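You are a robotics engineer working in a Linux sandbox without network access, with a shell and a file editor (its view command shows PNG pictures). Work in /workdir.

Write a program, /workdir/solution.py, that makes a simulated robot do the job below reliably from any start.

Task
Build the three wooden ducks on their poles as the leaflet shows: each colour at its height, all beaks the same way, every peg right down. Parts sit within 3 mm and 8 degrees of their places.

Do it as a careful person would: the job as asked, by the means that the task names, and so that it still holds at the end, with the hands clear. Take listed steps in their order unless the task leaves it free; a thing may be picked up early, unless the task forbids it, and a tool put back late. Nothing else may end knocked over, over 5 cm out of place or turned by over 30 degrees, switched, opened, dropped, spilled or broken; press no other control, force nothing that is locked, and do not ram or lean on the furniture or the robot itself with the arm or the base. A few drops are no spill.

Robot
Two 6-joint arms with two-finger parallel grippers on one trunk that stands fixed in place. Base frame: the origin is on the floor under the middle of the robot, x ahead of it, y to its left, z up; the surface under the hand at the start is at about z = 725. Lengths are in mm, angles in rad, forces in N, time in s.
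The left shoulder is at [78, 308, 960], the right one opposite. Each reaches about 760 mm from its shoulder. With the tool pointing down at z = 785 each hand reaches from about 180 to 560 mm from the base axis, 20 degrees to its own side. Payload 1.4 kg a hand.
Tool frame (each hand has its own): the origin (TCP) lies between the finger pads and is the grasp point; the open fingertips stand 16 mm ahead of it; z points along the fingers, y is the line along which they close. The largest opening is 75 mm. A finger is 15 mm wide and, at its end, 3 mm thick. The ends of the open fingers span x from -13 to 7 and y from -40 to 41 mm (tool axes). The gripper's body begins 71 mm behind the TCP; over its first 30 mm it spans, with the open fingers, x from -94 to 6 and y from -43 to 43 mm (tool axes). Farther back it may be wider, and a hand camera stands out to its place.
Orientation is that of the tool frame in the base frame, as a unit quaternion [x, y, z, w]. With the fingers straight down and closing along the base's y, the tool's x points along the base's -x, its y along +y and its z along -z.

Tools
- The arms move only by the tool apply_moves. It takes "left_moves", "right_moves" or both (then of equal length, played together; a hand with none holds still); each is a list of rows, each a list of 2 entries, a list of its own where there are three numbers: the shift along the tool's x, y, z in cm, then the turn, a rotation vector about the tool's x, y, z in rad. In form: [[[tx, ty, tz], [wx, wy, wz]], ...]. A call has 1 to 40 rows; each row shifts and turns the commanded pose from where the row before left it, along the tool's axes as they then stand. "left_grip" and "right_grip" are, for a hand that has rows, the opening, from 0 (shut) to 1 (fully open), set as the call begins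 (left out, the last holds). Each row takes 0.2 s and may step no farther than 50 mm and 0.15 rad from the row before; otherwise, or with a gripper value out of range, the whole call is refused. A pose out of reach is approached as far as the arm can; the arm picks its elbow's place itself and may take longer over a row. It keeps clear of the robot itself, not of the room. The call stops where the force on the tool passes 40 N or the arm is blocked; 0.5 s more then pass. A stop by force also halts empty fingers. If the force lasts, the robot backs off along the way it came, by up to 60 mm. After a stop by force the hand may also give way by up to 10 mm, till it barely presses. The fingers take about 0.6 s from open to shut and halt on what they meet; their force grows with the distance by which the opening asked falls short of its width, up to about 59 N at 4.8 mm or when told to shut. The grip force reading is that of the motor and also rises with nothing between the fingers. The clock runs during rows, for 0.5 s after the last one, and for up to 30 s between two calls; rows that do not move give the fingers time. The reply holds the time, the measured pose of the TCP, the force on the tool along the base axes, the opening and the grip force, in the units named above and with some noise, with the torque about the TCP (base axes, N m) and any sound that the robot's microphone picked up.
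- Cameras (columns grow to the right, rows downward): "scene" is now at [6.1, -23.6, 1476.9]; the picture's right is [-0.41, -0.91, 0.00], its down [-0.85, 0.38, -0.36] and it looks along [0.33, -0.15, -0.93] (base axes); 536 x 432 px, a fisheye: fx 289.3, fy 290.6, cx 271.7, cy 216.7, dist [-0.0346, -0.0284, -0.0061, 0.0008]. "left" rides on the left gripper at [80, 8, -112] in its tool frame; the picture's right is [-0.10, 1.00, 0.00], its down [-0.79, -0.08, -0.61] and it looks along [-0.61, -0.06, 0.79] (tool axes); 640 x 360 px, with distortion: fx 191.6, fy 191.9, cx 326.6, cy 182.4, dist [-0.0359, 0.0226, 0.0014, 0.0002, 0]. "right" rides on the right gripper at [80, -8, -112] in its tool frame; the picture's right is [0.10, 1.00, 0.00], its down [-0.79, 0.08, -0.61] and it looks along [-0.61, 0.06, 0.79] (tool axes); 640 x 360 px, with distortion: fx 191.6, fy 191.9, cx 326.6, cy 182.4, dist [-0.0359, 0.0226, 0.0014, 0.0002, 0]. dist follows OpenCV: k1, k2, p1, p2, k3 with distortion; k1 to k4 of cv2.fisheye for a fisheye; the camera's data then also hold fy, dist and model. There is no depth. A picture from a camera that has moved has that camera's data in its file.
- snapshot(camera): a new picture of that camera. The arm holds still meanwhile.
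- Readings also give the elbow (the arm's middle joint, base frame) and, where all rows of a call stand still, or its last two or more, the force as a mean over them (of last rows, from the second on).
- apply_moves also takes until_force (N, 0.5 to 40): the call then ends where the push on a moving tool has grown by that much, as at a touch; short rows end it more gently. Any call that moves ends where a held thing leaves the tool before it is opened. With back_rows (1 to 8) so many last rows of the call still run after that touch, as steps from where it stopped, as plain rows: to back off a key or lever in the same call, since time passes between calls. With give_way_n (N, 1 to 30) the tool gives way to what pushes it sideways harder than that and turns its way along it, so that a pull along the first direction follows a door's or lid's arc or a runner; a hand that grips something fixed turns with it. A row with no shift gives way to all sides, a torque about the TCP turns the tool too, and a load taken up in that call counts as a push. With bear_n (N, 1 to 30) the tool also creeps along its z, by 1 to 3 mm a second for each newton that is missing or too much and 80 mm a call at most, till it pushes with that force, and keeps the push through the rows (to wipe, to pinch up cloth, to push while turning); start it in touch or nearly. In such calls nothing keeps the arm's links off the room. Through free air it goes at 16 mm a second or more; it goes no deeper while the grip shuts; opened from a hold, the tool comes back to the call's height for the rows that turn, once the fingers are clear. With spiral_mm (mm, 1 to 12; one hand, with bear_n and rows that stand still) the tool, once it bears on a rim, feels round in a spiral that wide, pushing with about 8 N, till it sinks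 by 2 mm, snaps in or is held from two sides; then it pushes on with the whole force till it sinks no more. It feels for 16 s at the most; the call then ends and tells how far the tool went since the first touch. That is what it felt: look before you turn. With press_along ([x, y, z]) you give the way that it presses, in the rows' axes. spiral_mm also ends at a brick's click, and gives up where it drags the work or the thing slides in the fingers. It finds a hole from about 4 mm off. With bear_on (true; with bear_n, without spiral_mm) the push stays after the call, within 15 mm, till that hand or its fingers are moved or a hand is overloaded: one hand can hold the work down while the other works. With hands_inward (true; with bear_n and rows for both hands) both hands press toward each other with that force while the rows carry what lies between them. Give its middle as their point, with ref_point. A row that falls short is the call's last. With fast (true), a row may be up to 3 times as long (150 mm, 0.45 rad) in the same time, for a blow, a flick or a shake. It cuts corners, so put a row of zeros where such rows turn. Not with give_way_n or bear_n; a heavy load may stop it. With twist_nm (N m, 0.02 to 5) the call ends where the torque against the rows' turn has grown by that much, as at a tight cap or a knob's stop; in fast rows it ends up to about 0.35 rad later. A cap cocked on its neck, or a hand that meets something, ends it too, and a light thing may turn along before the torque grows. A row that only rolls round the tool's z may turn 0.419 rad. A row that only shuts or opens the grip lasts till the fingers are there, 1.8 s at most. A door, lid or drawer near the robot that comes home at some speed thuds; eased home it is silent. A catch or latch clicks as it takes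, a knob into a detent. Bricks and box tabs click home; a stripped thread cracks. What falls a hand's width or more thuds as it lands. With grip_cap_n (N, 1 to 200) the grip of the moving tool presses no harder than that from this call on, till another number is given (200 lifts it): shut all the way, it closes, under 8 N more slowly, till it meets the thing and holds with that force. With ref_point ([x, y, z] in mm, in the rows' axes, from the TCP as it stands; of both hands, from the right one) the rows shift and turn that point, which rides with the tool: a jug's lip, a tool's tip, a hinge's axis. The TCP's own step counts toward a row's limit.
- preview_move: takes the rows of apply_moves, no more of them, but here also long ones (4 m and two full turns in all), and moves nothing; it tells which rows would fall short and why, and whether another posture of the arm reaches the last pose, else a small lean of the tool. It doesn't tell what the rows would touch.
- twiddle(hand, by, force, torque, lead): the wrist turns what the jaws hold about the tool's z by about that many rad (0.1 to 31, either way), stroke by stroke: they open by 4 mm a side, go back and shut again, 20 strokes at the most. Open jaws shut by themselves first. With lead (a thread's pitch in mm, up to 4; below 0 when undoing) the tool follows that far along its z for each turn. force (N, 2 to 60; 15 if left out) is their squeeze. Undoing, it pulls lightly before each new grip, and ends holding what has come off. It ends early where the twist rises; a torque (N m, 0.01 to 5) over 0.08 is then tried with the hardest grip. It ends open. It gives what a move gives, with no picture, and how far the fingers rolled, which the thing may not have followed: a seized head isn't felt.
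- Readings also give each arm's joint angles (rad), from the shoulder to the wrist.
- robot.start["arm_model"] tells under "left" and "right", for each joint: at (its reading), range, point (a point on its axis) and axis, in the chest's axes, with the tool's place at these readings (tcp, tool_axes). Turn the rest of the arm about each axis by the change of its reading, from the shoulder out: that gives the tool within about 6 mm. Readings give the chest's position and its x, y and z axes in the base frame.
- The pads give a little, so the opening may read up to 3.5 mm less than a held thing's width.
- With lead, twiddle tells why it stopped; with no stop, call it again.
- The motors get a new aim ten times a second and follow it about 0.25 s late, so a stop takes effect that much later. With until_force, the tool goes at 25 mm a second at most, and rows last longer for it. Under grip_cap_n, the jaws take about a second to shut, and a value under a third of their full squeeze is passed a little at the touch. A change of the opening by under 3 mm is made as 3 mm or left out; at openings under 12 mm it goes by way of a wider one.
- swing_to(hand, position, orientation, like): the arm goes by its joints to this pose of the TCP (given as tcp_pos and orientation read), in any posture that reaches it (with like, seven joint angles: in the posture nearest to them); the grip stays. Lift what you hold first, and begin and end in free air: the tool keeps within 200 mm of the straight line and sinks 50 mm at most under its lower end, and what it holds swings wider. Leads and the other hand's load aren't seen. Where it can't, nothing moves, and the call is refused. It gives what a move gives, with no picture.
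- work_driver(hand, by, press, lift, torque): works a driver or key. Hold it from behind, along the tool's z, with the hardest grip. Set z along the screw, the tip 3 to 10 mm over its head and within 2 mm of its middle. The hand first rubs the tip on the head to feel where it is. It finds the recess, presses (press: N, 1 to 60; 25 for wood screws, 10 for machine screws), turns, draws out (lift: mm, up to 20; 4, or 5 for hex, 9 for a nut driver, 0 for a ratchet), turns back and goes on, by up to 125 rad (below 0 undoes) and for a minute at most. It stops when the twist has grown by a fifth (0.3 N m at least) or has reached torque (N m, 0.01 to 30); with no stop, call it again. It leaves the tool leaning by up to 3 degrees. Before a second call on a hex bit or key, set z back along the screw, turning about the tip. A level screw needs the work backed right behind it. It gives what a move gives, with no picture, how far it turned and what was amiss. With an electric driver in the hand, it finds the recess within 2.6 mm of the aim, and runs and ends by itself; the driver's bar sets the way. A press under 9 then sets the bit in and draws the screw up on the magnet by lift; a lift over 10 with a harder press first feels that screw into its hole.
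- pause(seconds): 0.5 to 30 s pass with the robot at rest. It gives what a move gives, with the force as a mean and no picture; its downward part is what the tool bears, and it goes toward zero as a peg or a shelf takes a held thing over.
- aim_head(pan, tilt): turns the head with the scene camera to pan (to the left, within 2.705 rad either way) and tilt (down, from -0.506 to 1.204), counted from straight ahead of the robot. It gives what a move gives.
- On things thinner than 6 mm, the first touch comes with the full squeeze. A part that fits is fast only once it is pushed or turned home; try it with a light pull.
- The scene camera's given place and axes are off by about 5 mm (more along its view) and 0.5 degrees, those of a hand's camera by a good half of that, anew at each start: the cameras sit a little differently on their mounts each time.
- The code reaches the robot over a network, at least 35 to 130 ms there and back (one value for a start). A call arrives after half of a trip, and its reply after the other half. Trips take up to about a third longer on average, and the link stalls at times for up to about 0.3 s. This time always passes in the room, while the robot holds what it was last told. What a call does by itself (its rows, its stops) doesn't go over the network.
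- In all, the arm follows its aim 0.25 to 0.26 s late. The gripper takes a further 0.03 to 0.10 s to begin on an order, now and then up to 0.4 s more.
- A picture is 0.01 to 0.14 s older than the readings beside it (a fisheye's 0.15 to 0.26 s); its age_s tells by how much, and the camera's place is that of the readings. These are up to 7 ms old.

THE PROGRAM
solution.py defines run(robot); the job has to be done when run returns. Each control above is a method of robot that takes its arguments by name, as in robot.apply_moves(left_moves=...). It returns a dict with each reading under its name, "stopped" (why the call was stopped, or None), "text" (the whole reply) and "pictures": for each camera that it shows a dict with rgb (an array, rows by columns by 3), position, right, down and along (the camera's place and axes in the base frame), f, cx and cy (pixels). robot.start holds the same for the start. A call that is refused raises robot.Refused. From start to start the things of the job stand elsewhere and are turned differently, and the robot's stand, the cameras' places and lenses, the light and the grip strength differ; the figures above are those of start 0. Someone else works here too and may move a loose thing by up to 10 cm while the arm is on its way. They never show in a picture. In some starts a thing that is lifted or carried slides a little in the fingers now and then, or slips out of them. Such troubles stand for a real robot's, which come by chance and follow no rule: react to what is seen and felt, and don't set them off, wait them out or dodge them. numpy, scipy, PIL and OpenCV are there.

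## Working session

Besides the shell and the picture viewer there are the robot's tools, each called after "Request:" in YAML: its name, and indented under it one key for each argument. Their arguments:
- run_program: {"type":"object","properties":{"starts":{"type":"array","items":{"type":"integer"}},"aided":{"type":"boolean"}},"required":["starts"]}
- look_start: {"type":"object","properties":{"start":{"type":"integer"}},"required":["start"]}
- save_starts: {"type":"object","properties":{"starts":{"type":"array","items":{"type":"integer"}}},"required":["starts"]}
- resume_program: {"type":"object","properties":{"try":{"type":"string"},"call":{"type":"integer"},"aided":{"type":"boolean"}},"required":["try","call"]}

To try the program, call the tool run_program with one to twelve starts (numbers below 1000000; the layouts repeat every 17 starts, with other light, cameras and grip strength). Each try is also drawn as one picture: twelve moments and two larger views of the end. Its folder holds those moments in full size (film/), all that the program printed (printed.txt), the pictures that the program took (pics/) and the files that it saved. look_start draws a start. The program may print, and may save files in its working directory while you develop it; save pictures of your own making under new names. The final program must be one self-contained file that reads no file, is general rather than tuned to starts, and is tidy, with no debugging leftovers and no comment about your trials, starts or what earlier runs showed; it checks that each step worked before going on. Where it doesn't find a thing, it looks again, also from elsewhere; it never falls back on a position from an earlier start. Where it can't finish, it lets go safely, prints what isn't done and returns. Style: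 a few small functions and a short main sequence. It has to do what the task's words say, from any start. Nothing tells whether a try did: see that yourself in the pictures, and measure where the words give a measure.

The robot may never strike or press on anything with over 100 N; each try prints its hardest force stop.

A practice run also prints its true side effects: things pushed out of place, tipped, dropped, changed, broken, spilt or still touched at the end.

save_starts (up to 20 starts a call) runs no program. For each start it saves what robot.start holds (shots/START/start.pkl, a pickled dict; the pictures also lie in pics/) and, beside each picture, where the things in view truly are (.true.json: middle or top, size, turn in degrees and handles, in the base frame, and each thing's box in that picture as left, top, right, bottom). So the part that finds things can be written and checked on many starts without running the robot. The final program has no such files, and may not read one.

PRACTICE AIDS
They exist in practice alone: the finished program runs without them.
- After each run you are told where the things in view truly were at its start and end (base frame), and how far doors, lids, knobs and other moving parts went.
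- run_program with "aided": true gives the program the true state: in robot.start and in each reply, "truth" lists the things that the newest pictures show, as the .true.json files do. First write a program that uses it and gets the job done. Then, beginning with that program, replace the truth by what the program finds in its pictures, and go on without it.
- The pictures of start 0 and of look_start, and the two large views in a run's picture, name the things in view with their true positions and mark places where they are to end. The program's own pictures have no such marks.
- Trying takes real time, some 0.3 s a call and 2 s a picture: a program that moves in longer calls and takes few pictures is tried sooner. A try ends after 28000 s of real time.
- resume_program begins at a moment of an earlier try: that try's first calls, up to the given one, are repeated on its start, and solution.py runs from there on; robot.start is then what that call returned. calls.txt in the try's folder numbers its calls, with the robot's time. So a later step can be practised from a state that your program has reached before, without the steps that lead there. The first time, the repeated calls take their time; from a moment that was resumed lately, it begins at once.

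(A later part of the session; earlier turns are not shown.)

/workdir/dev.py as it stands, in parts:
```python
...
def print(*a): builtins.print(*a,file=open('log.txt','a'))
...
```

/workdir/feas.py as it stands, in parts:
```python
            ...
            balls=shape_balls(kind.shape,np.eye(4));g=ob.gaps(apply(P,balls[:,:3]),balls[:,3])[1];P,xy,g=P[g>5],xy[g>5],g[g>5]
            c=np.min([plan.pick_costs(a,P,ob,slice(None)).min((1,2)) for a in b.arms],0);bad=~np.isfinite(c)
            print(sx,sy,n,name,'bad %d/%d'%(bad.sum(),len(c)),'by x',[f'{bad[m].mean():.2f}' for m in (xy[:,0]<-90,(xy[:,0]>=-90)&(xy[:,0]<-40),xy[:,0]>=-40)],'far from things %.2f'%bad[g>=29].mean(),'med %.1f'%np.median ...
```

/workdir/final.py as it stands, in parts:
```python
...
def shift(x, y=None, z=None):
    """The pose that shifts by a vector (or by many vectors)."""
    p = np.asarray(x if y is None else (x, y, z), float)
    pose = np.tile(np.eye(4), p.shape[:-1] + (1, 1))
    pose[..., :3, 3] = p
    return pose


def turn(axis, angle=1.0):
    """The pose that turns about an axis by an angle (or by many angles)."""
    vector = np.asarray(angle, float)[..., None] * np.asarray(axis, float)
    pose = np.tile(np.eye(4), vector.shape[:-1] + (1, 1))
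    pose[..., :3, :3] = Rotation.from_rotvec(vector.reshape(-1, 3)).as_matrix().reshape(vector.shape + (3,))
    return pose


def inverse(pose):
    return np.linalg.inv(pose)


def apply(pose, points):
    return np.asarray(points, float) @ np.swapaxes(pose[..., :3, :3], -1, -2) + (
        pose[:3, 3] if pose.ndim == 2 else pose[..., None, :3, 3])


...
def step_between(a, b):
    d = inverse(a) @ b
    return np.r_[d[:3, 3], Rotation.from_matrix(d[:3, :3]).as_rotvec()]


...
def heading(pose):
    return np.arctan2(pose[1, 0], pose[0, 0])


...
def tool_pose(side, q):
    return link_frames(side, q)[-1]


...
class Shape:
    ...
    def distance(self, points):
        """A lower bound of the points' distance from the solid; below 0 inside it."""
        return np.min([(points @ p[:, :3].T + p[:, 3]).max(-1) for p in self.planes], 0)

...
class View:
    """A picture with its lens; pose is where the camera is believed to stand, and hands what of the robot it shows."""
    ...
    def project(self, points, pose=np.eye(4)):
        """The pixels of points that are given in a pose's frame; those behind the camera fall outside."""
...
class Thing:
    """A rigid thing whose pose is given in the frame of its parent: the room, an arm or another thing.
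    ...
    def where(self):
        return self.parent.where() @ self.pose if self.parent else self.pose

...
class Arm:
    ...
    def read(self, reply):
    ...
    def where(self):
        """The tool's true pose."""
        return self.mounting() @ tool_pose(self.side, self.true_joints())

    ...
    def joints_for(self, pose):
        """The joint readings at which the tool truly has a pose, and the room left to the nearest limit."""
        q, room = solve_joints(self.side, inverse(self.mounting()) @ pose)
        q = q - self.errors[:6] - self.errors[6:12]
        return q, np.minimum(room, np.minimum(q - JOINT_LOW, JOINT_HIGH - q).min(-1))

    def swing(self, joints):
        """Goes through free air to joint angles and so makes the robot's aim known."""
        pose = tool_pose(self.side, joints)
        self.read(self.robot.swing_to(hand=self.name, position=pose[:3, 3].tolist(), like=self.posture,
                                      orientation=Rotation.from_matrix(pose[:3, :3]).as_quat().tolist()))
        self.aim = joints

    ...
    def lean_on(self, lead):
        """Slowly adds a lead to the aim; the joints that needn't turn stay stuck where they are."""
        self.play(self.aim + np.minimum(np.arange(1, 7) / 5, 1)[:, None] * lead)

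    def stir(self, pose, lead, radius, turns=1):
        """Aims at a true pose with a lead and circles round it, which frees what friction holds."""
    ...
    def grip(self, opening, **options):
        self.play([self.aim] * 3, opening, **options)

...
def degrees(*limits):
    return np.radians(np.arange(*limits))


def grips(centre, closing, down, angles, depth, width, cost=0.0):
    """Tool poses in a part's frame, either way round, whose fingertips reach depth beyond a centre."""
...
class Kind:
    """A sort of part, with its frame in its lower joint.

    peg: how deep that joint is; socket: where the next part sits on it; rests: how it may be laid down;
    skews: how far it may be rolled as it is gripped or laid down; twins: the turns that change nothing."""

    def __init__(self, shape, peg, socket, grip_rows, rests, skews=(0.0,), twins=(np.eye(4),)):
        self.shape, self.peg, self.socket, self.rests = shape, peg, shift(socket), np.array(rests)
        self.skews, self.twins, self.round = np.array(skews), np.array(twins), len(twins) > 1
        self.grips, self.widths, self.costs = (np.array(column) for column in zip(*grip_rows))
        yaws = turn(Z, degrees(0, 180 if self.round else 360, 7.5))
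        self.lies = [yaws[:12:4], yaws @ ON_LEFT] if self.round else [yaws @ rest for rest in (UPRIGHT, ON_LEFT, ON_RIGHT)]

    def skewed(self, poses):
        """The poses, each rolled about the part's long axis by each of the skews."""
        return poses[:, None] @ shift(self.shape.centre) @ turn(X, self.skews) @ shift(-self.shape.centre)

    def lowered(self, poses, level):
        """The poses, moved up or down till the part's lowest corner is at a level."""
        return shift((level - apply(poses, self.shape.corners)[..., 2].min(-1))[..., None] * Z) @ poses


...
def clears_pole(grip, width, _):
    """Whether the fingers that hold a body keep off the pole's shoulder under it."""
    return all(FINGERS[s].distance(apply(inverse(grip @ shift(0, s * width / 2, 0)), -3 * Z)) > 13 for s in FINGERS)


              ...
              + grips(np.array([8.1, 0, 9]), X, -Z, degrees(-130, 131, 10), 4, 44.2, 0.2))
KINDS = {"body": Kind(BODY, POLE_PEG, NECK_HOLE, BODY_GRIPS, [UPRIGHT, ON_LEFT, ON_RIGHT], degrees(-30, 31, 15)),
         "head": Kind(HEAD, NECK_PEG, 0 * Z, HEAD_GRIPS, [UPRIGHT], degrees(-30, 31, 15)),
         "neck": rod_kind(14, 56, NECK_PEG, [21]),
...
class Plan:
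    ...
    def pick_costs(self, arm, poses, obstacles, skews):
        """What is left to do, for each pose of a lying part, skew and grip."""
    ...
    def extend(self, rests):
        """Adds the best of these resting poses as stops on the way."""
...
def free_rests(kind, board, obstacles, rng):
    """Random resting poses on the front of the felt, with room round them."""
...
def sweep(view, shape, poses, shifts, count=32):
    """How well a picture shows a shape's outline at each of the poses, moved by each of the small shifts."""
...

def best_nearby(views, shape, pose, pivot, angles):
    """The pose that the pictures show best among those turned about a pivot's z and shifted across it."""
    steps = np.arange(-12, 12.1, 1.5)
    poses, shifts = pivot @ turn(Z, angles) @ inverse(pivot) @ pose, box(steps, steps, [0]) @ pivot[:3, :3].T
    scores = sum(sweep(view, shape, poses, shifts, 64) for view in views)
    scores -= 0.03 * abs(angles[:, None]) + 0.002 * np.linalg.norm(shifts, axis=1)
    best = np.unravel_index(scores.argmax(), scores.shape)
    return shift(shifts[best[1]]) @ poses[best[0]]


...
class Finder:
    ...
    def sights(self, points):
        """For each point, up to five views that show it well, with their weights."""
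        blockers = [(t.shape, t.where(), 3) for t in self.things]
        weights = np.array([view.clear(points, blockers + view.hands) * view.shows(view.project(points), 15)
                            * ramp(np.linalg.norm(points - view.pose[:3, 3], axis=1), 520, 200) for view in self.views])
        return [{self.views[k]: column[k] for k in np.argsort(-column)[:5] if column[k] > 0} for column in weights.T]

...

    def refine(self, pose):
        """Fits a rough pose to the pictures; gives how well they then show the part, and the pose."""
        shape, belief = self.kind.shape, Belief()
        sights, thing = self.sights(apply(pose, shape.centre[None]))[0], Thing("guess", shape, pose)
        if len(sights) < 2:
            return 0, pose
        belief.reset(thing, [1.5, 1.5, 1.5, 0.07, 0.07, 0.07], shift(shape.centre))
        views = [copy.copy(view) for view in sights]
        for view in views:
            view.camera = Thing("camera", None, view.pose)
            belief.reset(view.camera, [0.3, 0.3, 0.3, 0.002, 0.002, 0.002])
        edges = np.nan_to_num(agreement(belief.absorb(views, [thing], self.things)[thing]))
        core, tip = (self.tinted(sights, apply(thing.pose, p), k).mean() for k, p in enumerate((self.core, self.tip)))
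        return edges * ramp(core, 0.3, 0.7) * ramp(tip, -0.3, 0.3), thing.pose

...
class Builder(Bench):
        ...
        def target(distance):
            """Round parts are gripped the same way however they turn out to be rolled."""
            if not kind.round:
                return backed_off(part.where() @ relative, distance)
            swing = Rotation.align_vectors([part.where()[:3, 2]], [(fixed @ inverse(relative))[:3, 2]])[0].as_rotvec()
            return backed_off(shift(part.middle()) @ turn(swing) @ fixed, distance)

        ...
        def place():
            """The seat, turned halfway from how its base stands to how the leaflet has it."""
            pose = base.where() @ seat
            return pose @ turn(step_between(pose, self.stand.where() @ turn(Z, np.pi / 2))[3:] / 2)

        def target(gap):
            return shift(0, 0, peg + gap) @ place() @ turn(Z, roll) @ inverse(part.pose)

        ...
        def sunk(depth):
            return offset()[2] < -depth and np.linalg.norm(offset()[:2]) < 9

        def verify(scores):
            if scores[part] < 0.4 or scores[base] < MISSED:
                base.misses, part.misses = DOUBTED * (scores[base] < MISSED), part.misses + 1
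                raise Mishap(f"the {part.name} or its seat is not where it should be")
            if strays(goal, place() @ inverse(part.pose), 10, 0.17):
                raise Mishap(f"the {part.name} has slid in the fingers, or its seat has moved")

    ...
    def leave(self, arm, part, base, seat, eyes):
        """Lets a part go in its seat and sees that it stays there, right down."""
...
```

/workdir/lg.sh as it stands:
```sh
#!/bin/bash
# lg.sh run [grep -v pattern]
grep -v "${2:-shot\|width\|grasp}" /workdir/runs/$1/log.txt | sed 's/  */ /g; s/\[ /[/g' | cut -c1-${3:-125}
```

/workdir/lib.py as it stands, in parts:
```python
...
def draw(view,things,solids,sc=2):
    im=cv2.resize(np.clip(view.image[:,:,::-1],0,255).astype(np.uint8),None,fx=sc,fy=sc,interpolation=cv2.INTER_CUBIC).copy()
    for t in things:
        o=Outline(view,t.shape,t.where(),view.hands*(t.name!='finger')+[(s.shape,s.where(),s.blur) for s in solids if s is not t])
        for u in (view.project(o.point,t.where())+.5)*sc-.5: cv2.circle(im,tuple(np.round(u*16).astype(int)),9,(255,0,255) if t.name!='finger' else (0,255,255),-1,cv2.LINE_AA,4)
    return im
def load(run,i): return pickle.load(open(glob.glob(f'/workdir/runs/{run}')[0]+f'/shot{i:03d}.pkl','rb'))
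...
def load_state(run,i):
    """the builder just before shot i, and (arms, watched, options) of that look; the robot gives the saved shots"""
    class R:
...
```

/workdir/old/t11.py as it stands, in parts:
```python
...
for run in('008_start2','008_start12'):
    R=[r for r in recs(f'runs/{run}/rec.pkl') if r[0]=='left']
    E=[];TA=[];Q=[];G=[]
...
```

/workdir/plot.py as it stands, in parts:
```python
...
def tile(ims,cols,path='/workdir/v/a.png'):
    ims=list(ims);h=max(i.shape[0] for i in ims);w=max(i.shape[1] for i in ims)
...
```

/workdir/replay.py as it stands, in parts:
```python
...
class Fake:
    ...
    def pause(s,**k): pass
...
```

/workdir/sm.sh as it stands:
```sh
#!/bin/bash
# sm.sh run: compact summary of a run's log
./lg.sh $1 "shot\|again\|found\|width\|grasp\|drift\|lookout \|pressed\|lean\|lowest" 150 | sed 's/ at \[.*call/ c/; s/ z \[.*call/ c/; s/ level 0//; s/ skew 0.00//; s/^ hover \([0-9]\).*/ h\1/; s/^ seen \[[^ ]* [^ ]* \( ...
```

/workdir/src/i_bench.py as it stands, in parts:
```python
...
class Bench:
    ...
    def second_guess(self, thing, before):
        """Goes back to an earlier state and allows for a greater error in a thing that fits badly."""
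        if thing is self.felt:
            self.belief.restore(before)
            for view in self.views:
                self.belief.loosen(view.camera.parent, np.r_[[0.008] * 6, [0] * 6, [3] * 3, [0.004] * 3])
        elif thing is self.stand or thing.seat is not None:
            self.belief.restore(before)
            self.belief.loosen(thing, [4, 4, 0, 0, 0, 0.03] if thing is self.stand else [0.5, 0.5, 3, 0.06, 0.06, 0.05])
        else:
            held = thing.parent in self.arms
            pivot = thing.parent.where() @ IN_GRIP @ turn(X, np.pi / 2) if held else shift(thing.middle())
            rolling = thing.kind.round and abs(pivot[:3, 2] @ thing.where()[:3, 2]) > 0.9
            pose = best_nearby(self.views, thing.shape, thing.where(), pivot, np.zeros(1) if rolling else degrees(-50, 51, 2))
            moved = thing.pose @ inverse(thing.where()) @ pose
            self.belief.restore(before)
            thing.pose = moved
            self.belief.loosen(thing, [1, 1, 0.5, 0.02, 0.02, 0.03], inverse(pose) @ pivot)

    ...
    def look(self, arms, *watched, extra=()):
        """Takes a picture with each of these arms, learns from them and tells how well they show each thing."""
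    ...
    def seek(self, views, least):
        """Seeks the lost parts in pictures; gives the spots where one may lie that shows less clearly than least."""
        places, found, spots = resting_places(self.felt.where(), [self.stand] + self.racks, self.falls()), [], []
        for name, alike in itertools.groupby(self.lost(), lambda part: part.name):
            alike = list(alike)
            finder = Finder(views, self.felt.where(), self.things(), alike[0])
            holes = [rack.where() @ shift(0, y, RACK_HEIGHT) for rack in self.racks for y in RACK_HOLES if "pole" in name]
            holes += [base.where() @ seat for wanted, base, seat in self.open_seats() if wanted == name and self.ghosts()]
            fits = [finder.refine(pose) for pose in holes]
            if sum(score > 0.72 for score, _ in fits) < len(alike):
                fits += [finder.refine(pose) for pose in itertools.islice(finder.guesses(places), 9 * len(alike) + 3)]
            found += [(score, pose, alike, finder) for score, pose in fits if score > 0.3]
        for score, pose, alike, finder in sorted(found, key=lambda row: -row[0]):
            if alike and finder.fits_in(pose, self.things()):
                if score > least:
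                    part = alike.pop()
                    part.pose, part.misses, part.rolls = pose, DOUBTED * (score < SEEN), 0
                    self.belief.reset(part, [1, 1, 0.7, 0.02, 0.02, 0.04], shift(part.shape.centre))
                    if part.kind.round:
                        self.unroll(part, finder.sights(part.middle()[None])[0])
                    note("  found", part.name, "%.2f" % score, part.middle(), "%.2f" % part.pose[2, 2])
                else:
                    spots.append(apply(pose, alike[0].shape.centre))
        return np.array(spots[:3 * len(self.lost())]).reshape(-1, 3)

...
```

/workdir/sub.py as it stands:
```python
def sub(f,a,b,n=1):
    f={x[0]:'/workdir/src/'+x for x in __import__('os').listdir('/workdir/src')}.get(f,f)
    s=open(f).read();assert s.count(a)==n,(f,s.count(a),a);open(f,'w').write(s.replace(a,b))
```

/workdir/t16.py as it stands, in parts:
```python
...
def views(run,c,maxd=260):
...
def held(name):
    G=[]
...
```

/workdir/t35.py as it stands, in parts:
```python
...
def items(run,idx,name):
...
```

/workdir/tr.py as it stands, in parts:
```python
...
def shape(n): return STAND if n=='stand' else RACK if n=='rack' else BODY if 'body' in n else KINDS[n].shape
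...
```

```bash
cd /workdir && cp -r src bak/src5 && python3 - <<'E'
from sub import sub
sub('g','''    def lowered(self, poses, level):''','''    def bars_joint(self, grip_poses, widths):
        """Which grips put a finger under the part's lower joint."""
        mouths = apply(inverse(grip_poses), -3 * Z[None])[:, 0]
        gaps = [FINGERS[s].distance(mouths - np.multiply.outer(widths, s * Y / 2)) for s in FINGERS]
        return (abs(grip_poses[:, 2, 1]) > 0.7) & (np.minimum(*gaps) < 13)

    def lowered(self, poses, level):''')
sub('g','''def clears_pole(grip, width, _):
    """Whether the fingers that hold a body keep off the pole's shoulder under it."""
    return all(FINGERS[s].distance(apply(inverse(grip @ shift(0, s * width / 2, 0)), -3 * Z)) > 13 for s in FINGERS)


''','')
sub('g','''              + [row for x, way in itertools.product((21, 25), (Y, -Y))
                 for row in grips(np.array([x, 0, 11.65]), Z, way, degrees(-40, 41, 10), 2, 23.3, x / 20 - 1) if clears_pole(*row)])''',
'''              + [row for (x, step), way in itertools.product(((-5, 20), (8, 20), (21, 10), (25, 10)), (Y, -Y))
                 for row in grips(np.array([x, 0, 11.65]), Z, way, degrees(-50, 51, step), 2, 23.3, max(x / 20 - 1, 0))])''')
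sub('g','''              + grips(np.array([8.1, 0, 9]), X, -Z, degrees(-130, 131, 10), 4, 44.2, 0.2))''',
'''              + grips(np.array([0, 0, 9]), Y, Z, degrees(-50, 51, 20), 5, 17.8)
              + grips(np.array([8.1, 0, 9]), X, -Z, degrees(-180, 180, 10), 4, 44.2, 0.2)
              + [row for way in (Y, -Y) for row in grips(np.array([0, 0, 9.8]), Z, way, degrees(-50, 51, 20), 2, 19.6)])''')
sub('g','''HEAD_GRIPS, [UPRIGHT], degrees''','''HEAD_GRIPS, [UPRIGHT, UPRIGHT, ON_LEFT, ON_RIGHT], degrees''')
sub('g','''    twins = [flip @ quarter''','''    rows += grips(top / 2 * Z, Z, X, degrees(0, 360, 15), 3, length, 1) * (length < 60)
    twins = [flip @ quarter''')
sub('g','''        costs[:seats] += 0.7 * sight[..., 1] ** 2 + sight[..., 2] ** 2
''','''        costs[:seats] += np.where(self.kind.bars_joint(grip_poses, widths), np.inf, 0.7 * sight[..., 1] ** 2 + sight[..., 2] ** 2)
''')
sub('j','''    if kind.round:
        closing, middle = unit''','''    if kind.round and abs(closing[2]) < 0.5:
        closing, middle = unit''')
E
python3 - <<'E'
import re
s=open('/workdir/feas.py').read()
s=s.replace("bad=~np.isfinite(c)\n","bad=~np.isfinite(c);keep=plan.held;plan.held={a:np.minimum(h,9) for a,h in keep.items()}\n            c2=np.min([plan.pick_costs(a,P,ob,slice(None)).min((1,2)) for a in b.arms],0);plan.held=keep;n0=bad.sum();bad=~np.isfinite(c2)\n").replace("'bad %d/%d'%(bad.sum(),len(c))","'bad %d any %d/%d'%(n0,bad.sum(),len(c))").replace("np.median(c[~bad])","np.median(c)").replace("N=150","N=250")
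open('/workdir/feas.py','w').write(s)
E
export OMP_NUM_THREADS=1 OPENBLAS_NUM_THREADS=1; (python3 feas.py 12 > v/o1.txt 2>&1 & python3 feas.py 3 > v/o2.txt 2>&1; wait); cat v/o1.txt v/o2.txt
```

```text
610 35 yellow body up bad 0 any 0/118 by x ['0.00', '0.00', '0.00'] far from things 0.00 med 2.8 t 6
610 35 yellow body side bad 0 any 0/117 by x ['0.00', '0.00', '0.00'] far from things 0.00 med 1.1 t 6
610 35 neck side bad 19 any 8/124 by x ['0.00', '0.11', '0.15'] far from things 0.00 med 3.3 t 2
610 -115 yellow body up bad 3 any 3/105 by x ['0.00', '0.06', '0.05'] far from things 0.00 med 2.5 t 6
610 -115 yellow body side bad 6 any 0/108 by x ['0.00', '0.00', '0.00'] far from things 0.00 med 4.9 t 6
610 -115 neck side bad 14 any 5/121 by x ['0.00', '0.02', '0.14'] far from things 0.00 med 3.9 t 1
460 35 yellow body up bad 1 any 1/106 by x ['0.00', '0.03', '0.00'] far from things 0.00 med 1.1 t 9
460 35 yellow body side bad 0 any 0/113 by x ['0.00', '0.00', '0.00'] far from things 0.00 med 3.1 t 9
460 35 neck side bad 4 any 3/126 by x ['0.02', '0.02', '0.04'] far from things 0.00 med 0.8 t 2
610 35 head up bad 1 any 1/118 by x ['0.00', '0.00', '0.05'] far from things 0.00 med 2.0 t 18
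610 35 head side bad 8 any 0/123 by x ['0.00', '0.00', '0.00'] far from things 0.00 med 2.8 t 18
610 35 head flip bad 12 any 2/143 by x ['0.00', '0.04', '0.00'] far from things 0.00 med 2.6 t 18
610 -115 head up bad 2 any 2/139 by x ['0.00', '0.00', '0.07'] far from things 0.00 med 1.9 t 13
610 -115 head side bad 10 any 1/119 by x ['0.00', '0.00', '0.07'] far from things 0.00 med 2.4 t 13
610 -115 head flip bad 19 any 1/126 by x ['0.00', '0.00', '0.04'] far from things 0.00 med 3.1 t 13
460 35 head up bad 0 any 0/122 by x ['0.00', '0.00', '0.00'] far from things 0.00 med 0.7 t 18
460 35 head side bad 5 any 1/137 by x ['0.00', '0.00', '0.04'] far from things 0.00 med 2.3 t 18
460 35 head flip bad 9 any 0/134 by x ['0.00', '0.00', '0.00'] far from things 0.00 med 2.2 t 18
```

```bash
cd /workdir && python3 - <<'E'
from lib import *
run='035_start12';R={r['i']:r for r in pickle.load(open(f'runs/{run}/rec.pkl','rb'))};ims=[]
for i in (209,212,231,233,235,236,241,245):
    r=R[i];p=load(run,i);v=View(p);v.pose=r['cam'];v.hands=[(s,q,1) for s,q in zip([FINGERS[-1],FINGERS[1],PALM]*2,r['hands'])]
    H=[(q,sc) for n,q,pa,sc in r['things'] if n=='head'];q=H[0][0];T=[Thing('head',HEAD,q)]
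    u=v.project(apply(q,HEAD.centre));sc=4;size=70;ov=draw(v,T,T,sc);raw=cv2.resize(p['rgb'][:,:,::-1],None,fx=sc,fy=sc,interpolation=cv2.INTER_CUBIC)
    for im in (raw,ov):
        im=cv2.getRectSubPix(im,(size*sc,size*sc),tuple(map(float,(u+.5)*sc-.5)));cv2.putText(im,str(i),(5,22),0,.7,(0,255,255),2);ims.append(im)
tile(ims,4)
E
```

```text
(no output)
```

View /workdir/v/a.png

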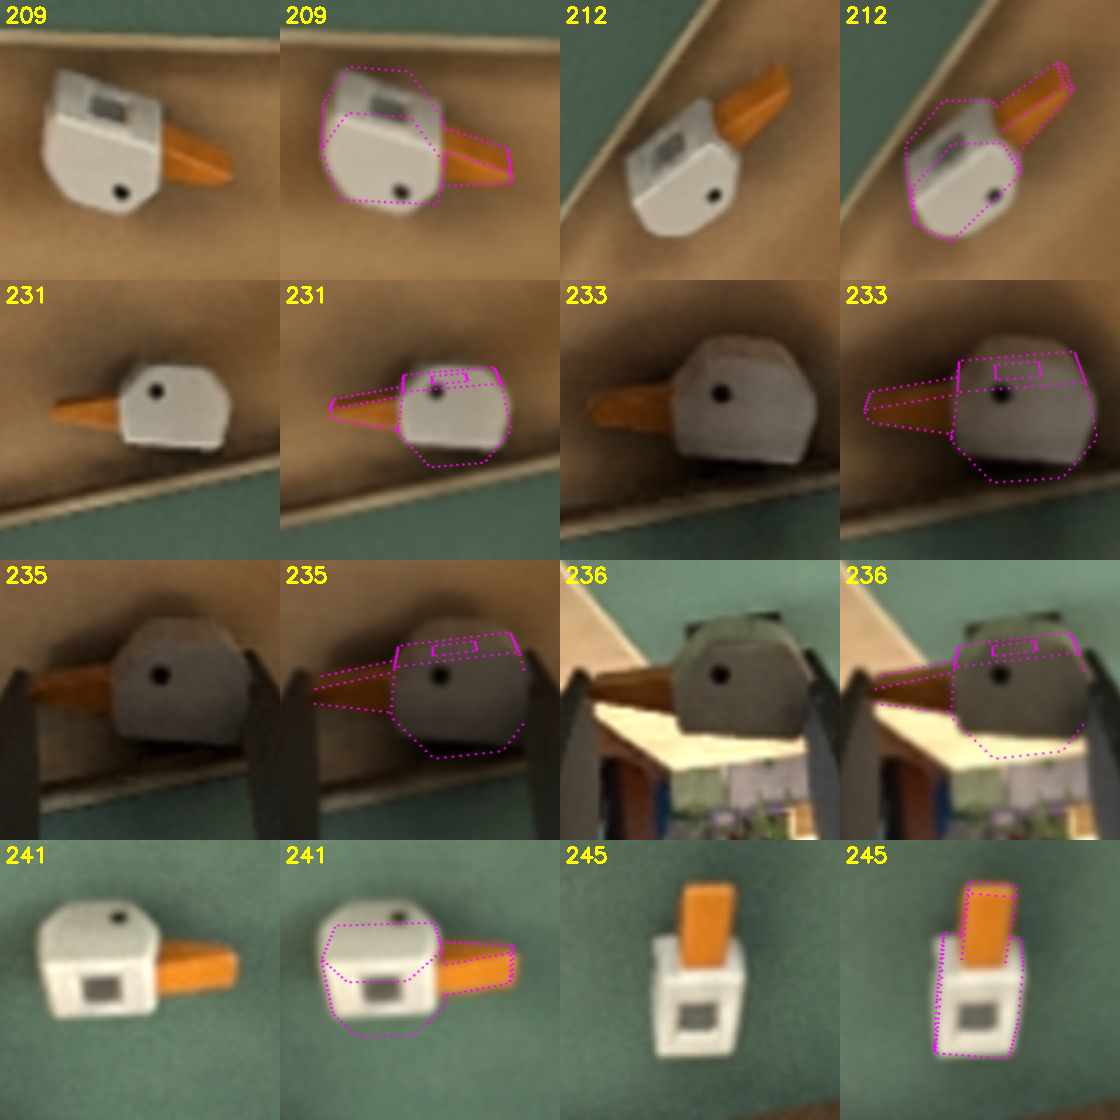

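```bash
cd /workdir && cat t44.py; ./lg.sh 035_start12 "zzz" 150 | head -40
```

```text
from t29 import *
lib.note=print
# the neck that leans on the rack in run 032, start 4
run='032_start4';R={r['i']:r for r in pickle.load(open(glob.glob(f'runs/{run}*')[0]+'/rec.pkl','rb'))}
r0=Fake.__new__(Fake);first={c:[p for p in (load(run,i) for i in range(12)) if p['cam']==c][0] for c in('left','right')}
r0.start={k:v for c in first for k,v in first[c]['read'].items() if k.startswith(c)};r0.start['pictures']=first
b=Builder(r0);r=R[219];b.felt.pose=r['felt'];b.stand.pose=r['things'][0][1];left=list(b.parts)
for n,q,pa,_ in r['things'][3:]:
    p=[p for p in left if p.name==n][0];left.remove(p);p.pose=q
left[0].ghost=Thing('ghost',left[0].shape,[q for n,q,_,_ in R[212]['things'] if n=='neck' and q[1,3]<-480][0]);views=[]
for i in range(216,220):
    v=View(load(run,i));v.pose=R[i]['cam'];v.hands=[(s,q,1) for s,q in zip([FINGERS[-1],FINGERS[1],PALM]*2,R[i]['hands'])];views.append(v)
b.open_seats=lambda:[]
t0=time.time();print(b.seek(views,0.58),time.time()-t0)
 shot 1 l [0.3 1.9 2.6] felt 0.89 stand 0.97 t 0.4
 again stand 0.29 -> 0.12 12 -> 4
 shot 2 l [1.1 -1.6 -0.1] felt 1.00 stand 0.29 t 0.5
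 shot 3 l [0.5 -0.5 2.1] felt 0.93 stand 0.95 t 0.3
 shot 4 l [0.5 -2.6 1.1] felt 1.00 stand 0.87 t 0.2
 shot 5 l [0.7 1. 0.8] felt 0.96 stand 0.80 t 0.1
 shot 6 r [0.5 -0.2 -0.2] felt 0.76 stand 0.91 t 0.2
 shot 7 r [-0.4 1.4 0.1] felt 0.81 stand 0.89 t 0.3
 shot 8 r [-0.3 -2.5 -0.8] felt 0.94 stand 0.86 t 0.2
 shot 9 r [-1.7 4.1 -1.2] felt 0.82 stand 0.87 t 0.3
 shot 10 r [-0.7 0.4 0. ] felt 0.90 stand 0.88 t 0.3
 shot 11 r [0. 0.4 -0.4] felt 0.90 stand 0.83 t 0.2
 shot 12 r [0.9 -1.3 -0.4] felt 0.84 stand 0.89 t 0.1
DEV right [1.7 -26.78 40.55 -27.96 6.84 9.91]
 shot 13 r [-0.2 0.7 0. ] felt 1.00 stand 0.97 t 0.2
 found red body 0.92 [378.91 89.09 750.11] 1.00
 found blue body 0.89 [359.8 -4.69 749.85] 1.00
 found yellow body 0.89 [342.42 -154.07 745.71] 0.94
 found head 0.88 [335.83 181.37 734.36] -0.04
 found head 0.81 [399.11 -81.15 744.22] 1.00
 found middle pole 0.79 [400. -333.25 798.26] 1.00
 found neck 0.77 [524.92 -403.72 761.74] 1.00
 found neck 0.75 [437.15 -300.51 762.12] 1.00
 found short pole 0.70 [399.97 -393. 783.46] 1.00
 found head 0.70 [469.64 314.72 733.37] -0.03
 found long pole 0.68 [399.44 -452.92 813.3 ] 1.00
 found neck 0.66 [459.13 -506.67 761.39] 1.00
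PICK short pole right cost 0.4 level 0 skew 0.00 at [-6.64 0. 58.65] z [0.82 -0.05 -0.57] call 34
 opening 40.4 16
 shot 14 r [1.9 -0.4 -1.8] felt 0.87 stand 0.88 short po 0.85 t 0.3
 again felt 0.56 -> 0.60 68 -> 76
 shot 15 r [-0.5 -1.1 -0.1] felt 0.56 stand 0.86 short po 0.91 t 0.6
 shot 16 r [-0.2 -0.4 0.1] felt 0.70 stand 0.79 short po 0.93 t 0.3
 grasp miss [0.01 -0.99 -0.29] [-0.06 -0.02 0.12]
 width 14.6 16
 shot 17 r [0.1 0.1 -0.1] felt 0.74 stand 0.85 short po 0.92 t 0.3
TO 3 cost 0.0 [512.18 -16.87 770. ] z [0.83 -0.08 -0.55] call 44
 lookout [14.52 221.75 45.86] own [-136.11 0.74 70.2 ]
 shot 18 lr [3.6 3.8 -1.1] [0.8 -1.8 -1.5] felt 0.98 stand 0.90 short po 0.77 t 1.0
 drift [-5.01 -2.86 -7.36]
```

```bash
cd /workdir && python3 - <<'E'
from sub import sub
sub('g','''    peg: how deep that joint is; socket: where the next part sits on it; rests: how it may be laid down;
    skews: how far it may be rolled as it is gripped or laid down; twins: the turns that change nothing."""

    def __init__(self, shape, peg, socket, grip_rows, rests, skews=(0.0,), twins=(np.eye(4),)):
        self.shape, self.peg, self.socket, self.rests = shape, peg, shift(socket), np.array(rests)
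        self.skews, self.twins, self.round = np.array(skews), np.array(twins), len(twins) > 1
        self.grips, self.widths, self.costs = (np.array(column) for column in zip(*grip_rows))
        yaws = turn(Z, degrees(0, 180 if self.round else 360, 7.5))
        self.lies = [yaws[:12:4], yaws @ ON_LEFT] if self.round else [yaws @ rest for rest in (UPRIGHT, ON_LEFT, ON_RIGHT)]
''','''    peg: how deep that joint is; socket: where the next part sits on it; rests: how it may be laid down;
    pitches: how else it may come to lie, in degrees; twins: the turns that change nothing;
    skews: how far it may be rolled as it is gripped or laid down; flips: the turns after which it looks much the same."""

    def __init__(self, shape, peg, socket, grip_rows, rests, pitches=(), twins=(np.eye(4),)):
        self.shape, self.peg, self.socket, self.rests = shape, peg, shift(socket), np.array(rests)
        self.twins, self.round = np.array(twins), len(twins) > 1
        self.grips, self.widths, self.costs = (np.array(column) for column in zip(*grip_rows))
        self.skews = np.zeros(1) if self.round else degrees(-30, 31, 15)
        self.flips = shift(shape.centre) @ turn(X, [0] if self.round else [0, np.pi]) @ shift(-shape.centre)
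        yaws = turn(Z, degrees(0, 180 if self.round else 360, 7.5))
        self.lies = ([yaws[:12:4], yaws @ ON_LEFT] if self.round
                     else [yaws @ lie for lie in (UPRIGHT, ON_LEFT, ON_RIGHT, *turn(Y, np.radians(pitches)))])
''')
sub('g','''[UPRIGHT, ON_LEFT, ON_RIGHT], degrees(-30, 31, 15)),
         "head"''','''[UPRIGHT, ON_LEFT, ON_RIGHT], [174]),
         "head"''')
sub('g','''[UPRIGHT, UPRIGHT, ON_LEFT, ON_RIGHT], degrees(-30, 31, 15))''','''[UPRIGHT, UPRIGHT, ON_LEFT, ON_RIGHT], [180, -80, -131])''')
sub('g','''Y, Z, degrees(-50, 51, 20), 5, 17.8)''','''Y, Z, degrees(-110, 111, 20), 5, 17.8, 0.7)''')
sub('h','''def best_nearby(views, shape, pose, pivot, angles):
    """The pose that the pictures show best among those turned about a pivot's z and shifted across it."""
    steps = np.arange(-12, 12.1, 1.5)
    poses, shifts = pivot @ turn(Z, angles) @ inverse(pivot) @ pose, box(steps, steps, [0]) @ pivot[:3, :3].T
    scores = sum(sweep(view, shape, poses, shifts, 64) for view in views)
    scores -= 0.03 * abs(angles[:, None]) + 0.002 * np.linalg.norm(shifts, axis=1)
''','''def best_nearby(views, shape, poses, pivot, angles):
    """The pose that the pictures show best among these, each turned about a pivot's z and shifted across it."""
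    steps = np.arange(-12, 12.1, 1.5)
    shifts, turns = box(steps, steps, [0]) @ pivot[:3, :3].T, np.tile(abs(angles), len(poses))
    poses = np.vstack([pivot @ turn(Z, angles) @ inverse(pivot) @ pose for pose in poses])
    scores = sum(sweep(view, shape, poses, shifts, 64) for view in views)
    scores -= 0.03 * turns[:, None] + 0.002 * np.linalg.norm(shifts, axis=1)
''')
sub('h','''    def refine(self, pose):''','''    def flipped(self, pose):
        """The rough pose in which the part would look much the same if it lay the other way up."""
        middle = apply(pose, self.kind.shape.centre)
        return best_nearby(self.sights(middle[None])[0], self.kind.shape, pose @ self.kind.flips[-1:], shift(middle), degrees(-30, 31, 3))

    def refine(self, pose):''')
sub('i','''            pose = best_nearby(self.views, thing.shape, thing.where(), pivot, np.zeros(1) if rolling else degrees(-50, 51, 2))
''','''            angles = np.zeros(1) if rolling else degrees(-50, 51, 2)
            pose = best_nearby(self.views, thing.shape, thing.where() @ thing.kind.flips, pivot, angles)
''')
sub('i','''            found += [(score''','''            fits += [finder.refine(finder.flipped(pose)) for score, pose in fits if score > 0.5 and not finder.kind.round]
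            found += [(score''')
E
cat > sk.py <<'E'
# sk.py run: replays the first seek
from lib import *
import lib
run=sys.argv[1];R={r['i']:r for r in pickle.load(open(f'runs/{run}/rec.pkl','rb'))}
last=max(i for i in R if i<20 and len(R[i]['things'])==3)
b,_=load_state(run,last);r=R[last];b.felt.pose=r['felt'];b.stand.pose=r['things'][0][1];views=[]
for i in range(1,last+1):
    if i not in R: continue
    v=View(load(run,i));v.pose=R[i]['cam'];v.hands=[(s,q,1) for s,q in zip([FINGERS[-1],FINGERS[1],PALM]*2,R[i]['hands'])];views.append(v)
lib.note=lambda *a:0
t0=time.time();b.seek(views,0.58);T={}
for i in range(last+1):
    for t in load(run,i)['truth'] or []: T[t['name'],tuple(t['centre'])]=t
S0=[np.array([*t['centre'][:2],734]) for t in T.values() if 'board' in t['name']][0];M=shift(S0)@inverse(b.felt.where());out=[]
for p in b.parts:
    if p.pose is None: out.append('LOST '+p.name);continue
    q=M@p.where();c=apply(q,p.shape.centre);t=min([t for t in T.values() if t['name'].replace('duck ','')==p.name],key=lambda t:np.linalg.norm(t['centre']-c))
    dy=(np.degrees(heading(q))+180-t['yaw']+180)%360-180;e=np.linalg.norm(c-t['centre'])
    if e>4 or (abs(dy)>4 and not p.kind.round): out.append('%s e%.0f dy%.0f'%(p.name,e,dy))
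print(run,'%.0fs'%(time.time()-t0),out)
E
export OMP_NUM_THREADS=1 OPENBLAS_NUM_THREADS=1; (for r in 12 1 2 ; do python3 sk.py 035_start$r; done > v/o1.txt 2>&1 & for r in 3 4 5 8; do python3 sk.py 035_start$r; done > v/o2.txt 2>&1; wait); cat v/o1.txt v/o2.txt
cat > t47.py <<'E'
from lib import *
import lib
lib.note=print
for i in map(int,sys.argv[2].split(',')):
    b,(arms,w,k)=load_state(sys.argv[1],i);b0=[p.where() for p in w];sc=b.look(arms,*w,**k)
    print(i,[(p.name,'%.2f'%sc[p],'%.0f deg'%np.degrees(np.linalg.norm(step_between(q,p.where())[3:]))) for p,q in zip(w,b0)])
E
python3 t47.py 035_start12 209,210,211,212,231,232,233,235,236,237,239,240,241,242,244,246,252,253,216,225
```

```text
035_start12 104s []
035_start1 77s ['LOST short pole', 'LOST head']
035_start2 53s ['LOST head', 'LOST neck']
035_start3 65s []
035_start4 74s ['LOST neck']
035_start5 54s []
035_start8 67s []
      again head 0.52 -> 0.84 56 -> 99
209 [('head', '0.84', '180 deg')]
      again head 0.49 -> 0.79 47 -> 85
210 [('head', '0.79', '178 deg')]
      again head 0.48 -> 0.84 47 -> 77
211 [('head', '0.84', '177 deg')]
      again head 0.44 -> 0.86 46 -> 90
212 [('head', '0.86', '180 deg')]
      again head 0.53 -> 0.73 48 -> 68
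231 [('head', '0.73', '179 deg')]
      again head 0.54 -> 0.83 51 -> 82
232 [('head', '0.83', '179 deg')]
      again head 0.42 -> 0.86 43 -> 86
233 [('head', '0.86', '178 deg')]
      again head 0.40 -> 0.51 35 -> 39
235 [('head', '0.40', '1 deg')]
      again stand 0.68 -> 0.63 76 -> 71
      again head 0.57 -> 0.62 50 -> 56
236 [('head', '0.57', '1 deg')]
      again head 0.50 -> 0.50 43 -> 37
237 [('head', '0.50', '0 deg')]
      again head 0.11 -> 0.81 9 -> 84
239 [('head', '0.81', '179 deg')]
      again head 0.19 -> 0.88 21 -> 99
240 [('head', '0.88', '180 deg')]
      again head 0.28 -> 0.91 29 -> 100
241 [('head', '0.91', '180 deg')]
      again stand 0.68 -> 0.80 109 -> 131
      again head 0.42 -> 0.73 45 -> 92
242 [('head', '0.73', '180 deg')]
      again head 0.14 -> 0.65 16 -> 63
244 [('head', '0.65', '13 deg')]
      again head 0.57 -> 0.70 60 -> 78
246 [('head', '0.70', '178 deg')]
      again head 0.62 -> 0.88 61 -> 101
252 [('head', '0.88', '179 deg')]
      again head 0.17 -> 0.90 17 -> 109
253 [('head', '0.90', '176 deg')]
216 [('head', '0.80', '1 deg')]
      again neck 0.18 -> 0.47 36 -> 55
      again red body 0.51 -> 0.57 187 -> 194
225 [('head', '0.72', '0 deg'), ('neck', '0.47', '3 deg'), ('red body', '0.51', '5 deg'), ('short pole', '0.88', '3 deg')]
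```

```bash
cd /workdir && python3 - <<'E'
import glob,re
import numpy as np
for f in sorted(glob.glob('runs/03[0-5]*/log.txt')):
    cur=None;L=[]
    for l in open(f):
        if l.startswith('PICK'): cur=' '.join(l.split()[1:3])[:9];att=0
        w=l.split()
        if not w: continue
        v=[np.array(x.split(),float) for x in re.findall(r'\[([^\]]*)\]',l)] if w[0] in('hover','lean','stir','pressed','seat') else None
        if w[0]=='hover': L=[];att+=1;land=v[1]
        if w[0] in('lean','stir','pressed'): L.append(w[0][0]+'%.1f'%v[0][2])
        if w[0]=='seat':
            if v[0][2]>-6: print(f[5:-8],cur,att,' '.join(L),'seat',v[0].round(1),v[1].round(0))
            L=[]
E
```

```text
030_start13 neck righ 1 l-7.4 p-9.2 seat [ 0.6  0.1 -5.5] [ 1.  0. -0.]
032_start2 red body 1 l0.3 s1.1 s-0.7 s-5.0 p-6.4 seat [ 0.4  0.7 -5.5] [-0.  1. -1.]
032_start2 red body 1 p-6.6 seat [ 1.2  1.2 -5.6] [-2. -0. -1.]
032_start2 red body 2 l-6.2 p-5.5 seat [-3.8  3.9 -5.1] [-3.  4. -0.]
032_start2 red body 3 l-5.5 p-5.1 seat [-2.7  3.5 -5.1] [-2.  4.  0.]
032_start2 red body 3 p-6.4 seat [-3.8  4.2 -4.5] [-4.  3.  0.]
032_start2 red body 4 l-2.3 s-1.9 s-1.6 s-1.6 p-4.8 seat [-3.3  2.7 -4. ] [ 0.  3. 10.]
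032_start2 red body 4 p-5.2 seat [-3.5  2.4 -3.2] [-0.  4.  9.]
032_start2 red body 7 l-5.8 p-5.3 seat [ 0.2  0.7 -5.1] [ 1.  2. -0.]
032_start2 red body 7 p-6.1 seat [ 0.6  0.5 -5.5] [-0.  1. -1.]
032_start2 red body 8 l-5.8 p-4.9 seat [ 0.6  0.9 -5.6] [0. 1. 0.]
032_start2 red body 8 p-6.7 seat [ 0.8  0.8 -5. ] [-1. -1.  0.]
032_start2 red body 9 l-6.2 p-6.7 seat [ 0.3  0.4 -5.5] [1. 1. 0.]
032_start2 red body 10 l-2.2 s-1.4 s-1.4 s-1.1 p-5.2 seat [ 0.8  0.1 -3.8] [1. 2. 7.]
032_start2 red body 10 p-4.7 seat [ 0.6  0.6 -4.3] [0. 2. 6.]
032_start2 red body 12 l-5.2 p-5.4 seat [ 0.7  0.4 -4.7] [1. 0. 1.]
032_start2 red body 12 p-5.5 seat [ 1.   0.9 -4.2] [-1. -1.  2.]
032_start2 red body 13 p-7.8 seat [-2.   2.9 -5.8] [-2.  2.  1.]
032_start2 red body 14 p-7.2 seat [ 1.   1.3 -5.7] [-0.  1.  1.]
032_start2 red body 15 p-7.3 seat [-0.8  2.  -5.9] [-0.  1.  0.]
032_start2 red body 19 l-6.5 p-5.9 seat [ 0.   1.  -5.4] [1. 1. 1.]
032_start2 red body 19 p-6.5 seat [ 0.5  0.3 -5.2] [-0.  0.  2.]
032_start2 red body 20 l-2.7 s-5.1 p-6.0 seat [ 0.7  0.2 -5. ] [0. 1. 1.]
032_start2 red body 20 p-5.9 seat [ 1.1 -0.  -4.8] [-0. -0.  2.]
032_start2 red body 21 l-5.5 p-5.4 seat [ 0.9 -0.2 -5.2] [1. 1. 2.]
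032_start2 red body 21 p-5.6 seat [ 1.4 -0.4 -5.1] [0. 1. 1.]
032_start2 red body 22 l-2.0 s-4.2 p-5.4 seat [ 0.5  0.6 -4.2] [-1. -1.  7.]
032_start2 red body 22 p-5.4 seat [ 0.4  1.  -4.3] [-3. -2.  6.]
032_start2 red body 24 l-6.0 p-5.7 seat [ 0.7  0.2 -5.2] [1. 0. 1.]
032_start2 red body 24 p-6.0 seat [ 0.6  0.4 -5. ] [-0. -1.  1.]
032_start2 red body 27 l-6.7 p-6.0 seat [-4.1  2.2 -5.3] [-3.  4. -1.]
032_start2 red body 28 l-2.8 s-2.4 s-2.5 s-2.2 p-4.4 seat [-1.2  1.6 -3.6] [-0.  2.  9.]
032_start2 red body 28 p-4.4 seat [-1.7  1.9 -3.5] [-1.  3.  7.]
035_start12 middle po 1 l-0.7 s-1.3 s-1.8 s-2.1 seat [ 0.7 -0.4 -2.3] [-0. -0. -0.]
035_start12 middle po 2 l-0.1 s-0.5 s-1.6 s-3.2 seat [ 0.6 -0.6 -3.5] [ 1. -0. -0.]
035_start12 long pole 1 l-0.8 s-1.0 s-1.7 s-2.2 seat [-0.2 -0.  -2.4] [ 0. -0. -0.]
035_start12 long pole 2 l-0.3 s-0.9 s-1.3 s-1.4 seat [-0.1 -0.1 -1.6] [ 0. -0. -0.]
035_start12 long pole 3 l-0.1 s-0.5 s-1.0 s-2.0 seat [-0.3 -0.2 -2.2] [ 0. -0. -0.]
035_start12 long pole 4 l-0.5 s0.5 s0.4 s0.3 seat [-3.   4.2  0.6] [-0. -0.  4.]
035_start12 long pole 5 l-0.1 s0.6 s0.6 s0.4 seat [-0.1 -2.7  0.2] [ 0.  0. -9.]
035_start12 long pole 6 l-0.2 s-1.0 s-1.4 s-3.1 seat [ 0.2 -0.4 -3.4] [ 0. -0. -1.]
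035_start12 neck righ 1 l-0.4 s0.0 s0.1 s0.3 seat [1.3 0.6 1.4] [-2. -4. -0.]
035_start12 head righ 1 l-0.8 s-0.2 s0.0 s-0.3 seat [-0.8 -0.1  0.7] [ 0. -2.  1.]
035_start2 red body 1 l-6.8 p-6.8 seat [-0.2 -0.1 -5.7] [-1. -0. -3.]
035_start2 red body 1 p-6.8 seat [-0.2 -0.2 -5.7] [-1. -1. -2.]
035_start2 red body 1 p-6.5 seat [-0.  -0.2 -5.5] [-2. -2. -3.]
035_start3 short pol 1 l-1.5 s-2.5 s-2.9 s-2.0 seat [-0.3 -0.2 -2.9] [ 0. -1. -1.]
035_start3 head left 1 l1.5 s1.2 s1.6 s1.1 seat [ 0.3 -1.6  1.9] [-1. -2.  0.]
035_start3 head left 2 l0.7 s0.9 s0.5 s0.5 seat [-0.6 -1.8  1.7] [-2. -2. -0.]
035_start3 head left 3 l0.4 s1.0 s0.7 s1.2 seat [ 0.9 -0.8  1.7] [-2. -0.  0.]
035_start3 head left 4 l0.1 s0.5 s0.3 s0.3 seat [-1.3 -2.4  1.5] [-3. -2. -0.]
035_start3 head left 5 l0.7 s0.4 s0.2 s0.0 seat [-0.6  0.   1.3] [-2. -0.  9.]
035_start4 long pole 1 l-0.9 s-1.0 s-3.2 s-3.2 seat [ 0.2 -0.2 -3.5] [-0.  0. -0.]
035_start4 head left 1 l-1.1 s-0.2 s-0.6 s-0.1 seat [-1.  -1.8  0.6] [-2. -2.  1.]
035_start5 head righ 1 l3.5 s4.7 s4.7 s4.6 seat [2.6 1.  5.3] [-1. -0. -1.]
035_start8 long pole 1 l-1.1 s-1.0 s-1.1 s-1.2 seat [ 0.1 -0.4 -1.4] [ 1.  0. -0.]
035_start8 long pole 2 l-1.0 s-0.9 s-3.1 s-3.0 seat [ 0.1 -0.2 -2.7] [ 0.  0. -0.]
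```

```bash
cd /workdir && python3 - <<'E'
from sub import sub
sub('e','''    def stir(self, pose, lead, radius, turns=1):
        """Aims at a true pose with a lead and circles round it, which frees what friction holds."""''','''    def stir(self, pose, lead, radius, turns=1, twist=0.0, point=0 * X):
        """Aims at a true pose with a lead, circles round it and twists to and fro about a point, which frees what friction holds."""''')
sub('e','''        path = self.joints_for(shift(circles) @ pose)[0]''','''        path = self.joints_for(shift(circles + point) @ turn(Z, twist * np.sin(2 * np.pi * share[:, 0])) @ shift(-point) @ pose)[0]''')
sub('j','''            for radius in (2, 3, 3):
                if not sunk(3.5):
                    arm.stir(shift(search) @ target(0), give * PRESS, radius)
''','''            for radius, wiggle in ((2, 0), (3, 0.03), (3, 0.06)):
                if not sunk(3.5):
                    caught = wiggle > 0 and sunk(0.9) and base is self.stand
                    arm.stir(shift(search) @ target(0), give * PRESS * (1 + caught), radius / (1 + caught), 1 + caught,
                             wiggle + 0.02 * caught, place()[:3, 3])
''')
sub('j','''                return self.leave(arm, part, base, seat, eyes)
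            verify(scores)
''','''                return self.leave(arm, part, base, seat, eyes)
            arm.lean_on(1.6 * run_up)
            verify(scores)
''')
sub('j','''        for level in range(4):
            (cost, *how), part''','''        for level in range(5):
            (cost, *how), part''')
sub('j','''                return part
            plan.extend(free_rests(plan.kind, self.felt.where(), plan.obstacles, self.rng))
''','''                return part
            if level < 3:
                plan.extend(free_rests(plan.kind, self.felt.where(), plan.obstacles, self.rng))
            else:
                plan.held = {arm: np.minimum(costs, 10) for arm, costs in plan.held.items()}
''')
sub('j','''        """Picks the one of these parts that is the easiest to bring to the plan's seat."""''','''        """Picks the one of these parts that is the easiest to bring to the plan's seat; failing that, in any grip."""''')
sub('j','''            arm.read(reply)
            arm.swing(arm.joints_for(shift(0, 0, 8) @ arm.where())[0])
''','''            arm.read(reply)
            if halted:
                arm.swing(arm.joints_for(shift(0, 0, 8) @ arm.where())[0])
''')
sub('j','''        reply = self.robot.pause(seconds=0.5)
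''','''        reply, halted = self.robot.pause(seconds=0.5), any(arm.halted for arm in self.arms)
''')
sub('e','''        self.sag, self.sway, self.hold = np.zeros(6), None, 0
''','''        self.sag, self.sway, self.hold, self.halted = np.zeros(6), None, 0, False
''')
sub('e','''        pose = tool_pose(self.side, joints)
        self.read(self.robot.swing_to(hand=self.name, position=pose[:3, 3].tolist(), like=self.posture,
                                      orientation=Rotation.from_matrix(pose[:3, :3]).as_quat().tolist()))
        self.aim = joints
''','''        pose, self.aim, self.halted = tool_pose(self.side, joints), self.joints, False
        with contextlib.suppress(self.robot.Refused):
            self.read(self.robot.swing_to(hand=self.name, position=pose[:3, 3].tolist(), like=self.posture,
                                          orientation=Rotation.from_matrix(pose[:3, :3]).as_quat().tolist()))
            self.aim = joints
''')
sub('e','''        for first in range(0, len(rows), 40):
''','''        self.halted = True
        for first in range(0, len(rows), 40):
''')
sub('e','''        self.aim = aims[-1]
''','''        self.aim, self.halted = aims[-1], False
''')
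E
./sm.sh 035_start5 260; ./sm.sh 035_start2 260 | grep -B1 -A1 MISH
```

```text
P short pole right cost 2.1 c 34 opening 34.0 16 TO 3 0.6 h6 S-11.75 OK0.84
P middle pole left cost 0.1 c 73 opening 66.0 16 TO 0 0.0 h4 s S-11.75 OK0.88
P long pole left cost 0.2 c 110 opening 59.6 16 TO 0 0.1 h2 s S-10.68 OK0.87
P red body left cost 1.1 c 143 opening 59.0 21.8 TO 0 1.0 h1 S-10.47 OK0.79
P red body left cost 1.8 c 179 opening 59.0 21.8 TO 0 0.7 h5 S-10.22 OK0.77
P blue body left cost 2.3 level 1 c 215 opening 71.8 21.8 TO 3 2.2
P blue body left cost 0.7 c 238 opening 71.8 21.8 TO 0 0.7 h2 S-8. OK0.78
P yellow body left cost 0.8 c 269 opening 71.8 21.8 TO 0 0.7 h0 S-9.83 OK0.77
P neck left cost 0.2 c 299 opening 64.0 14 TO 1 0.2 h0 S-9.14 OK0.81
P neck right cost 1.0 c 329 opening 64.0 14
  MISHAP the fingers did not get to the neck call 344
P neck right cost 0.8 c 347 opening 64.0 14
  MISHAP the right arm did not get there: it fell short call 352
P neck right cost 0.7 c 355 opening 64.0 14
  MISHAP the fingers did not get to the neck call 369
P neck right cost 0.8 c 372 opening 64.0 14 TO 3 0.6 h0 S-9.49 OK0.83
P neck right cost 0.6 c 405 opening 57.6 14 TO 3 0.4 h4 S-9.21 OK0.81
P head left cost 0.3 c 441 opening 75.0 44.2 TO 0 0.1 h1 S-9.07 OK0.77
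P head left cost 2.2 level 1 c 474 opening 61.4 17.8 TO 33 2.2
P head right cost 0.7 c 497 opening 67.8 17.8 TO 0 0.7 h7 s s s S5.34 h2 S-8.46 OK0.74
  MISHAP the head cannot be brought to its place call 563
P head left cost 1.1 c 575 opening 67.8 17.8 TO 0 1.1 h4 S-7.23 OK0.70

P red body right cost 1.1 c 143 opening 73.3 23.3
  MISHAP the red body is not where it was call 148 LOST red body
P red body right cost 2.0 skew 0.26 c 166 opening 49.15398163397448 23.3 TO 0 0.4 h1 S-5.73 S-5.67 S-5.54 OK0.78
--
P neck right cost 0.6 c 356 opening 51.2 14 roll neck 42 0.73 -> 0.91
  MISHAP there is no place to lay the neck down call 367
  MISHAP the neck cannot be brought to its place call 383 roll neck -42 1.19 -> 1.49
P neck left cost 4.6 level 2 c 390 opening 38.4 14 TO 3 1.7 h0 s s roll neck -9 2.20 -> 2.48 S-8.69 OK0.69
```

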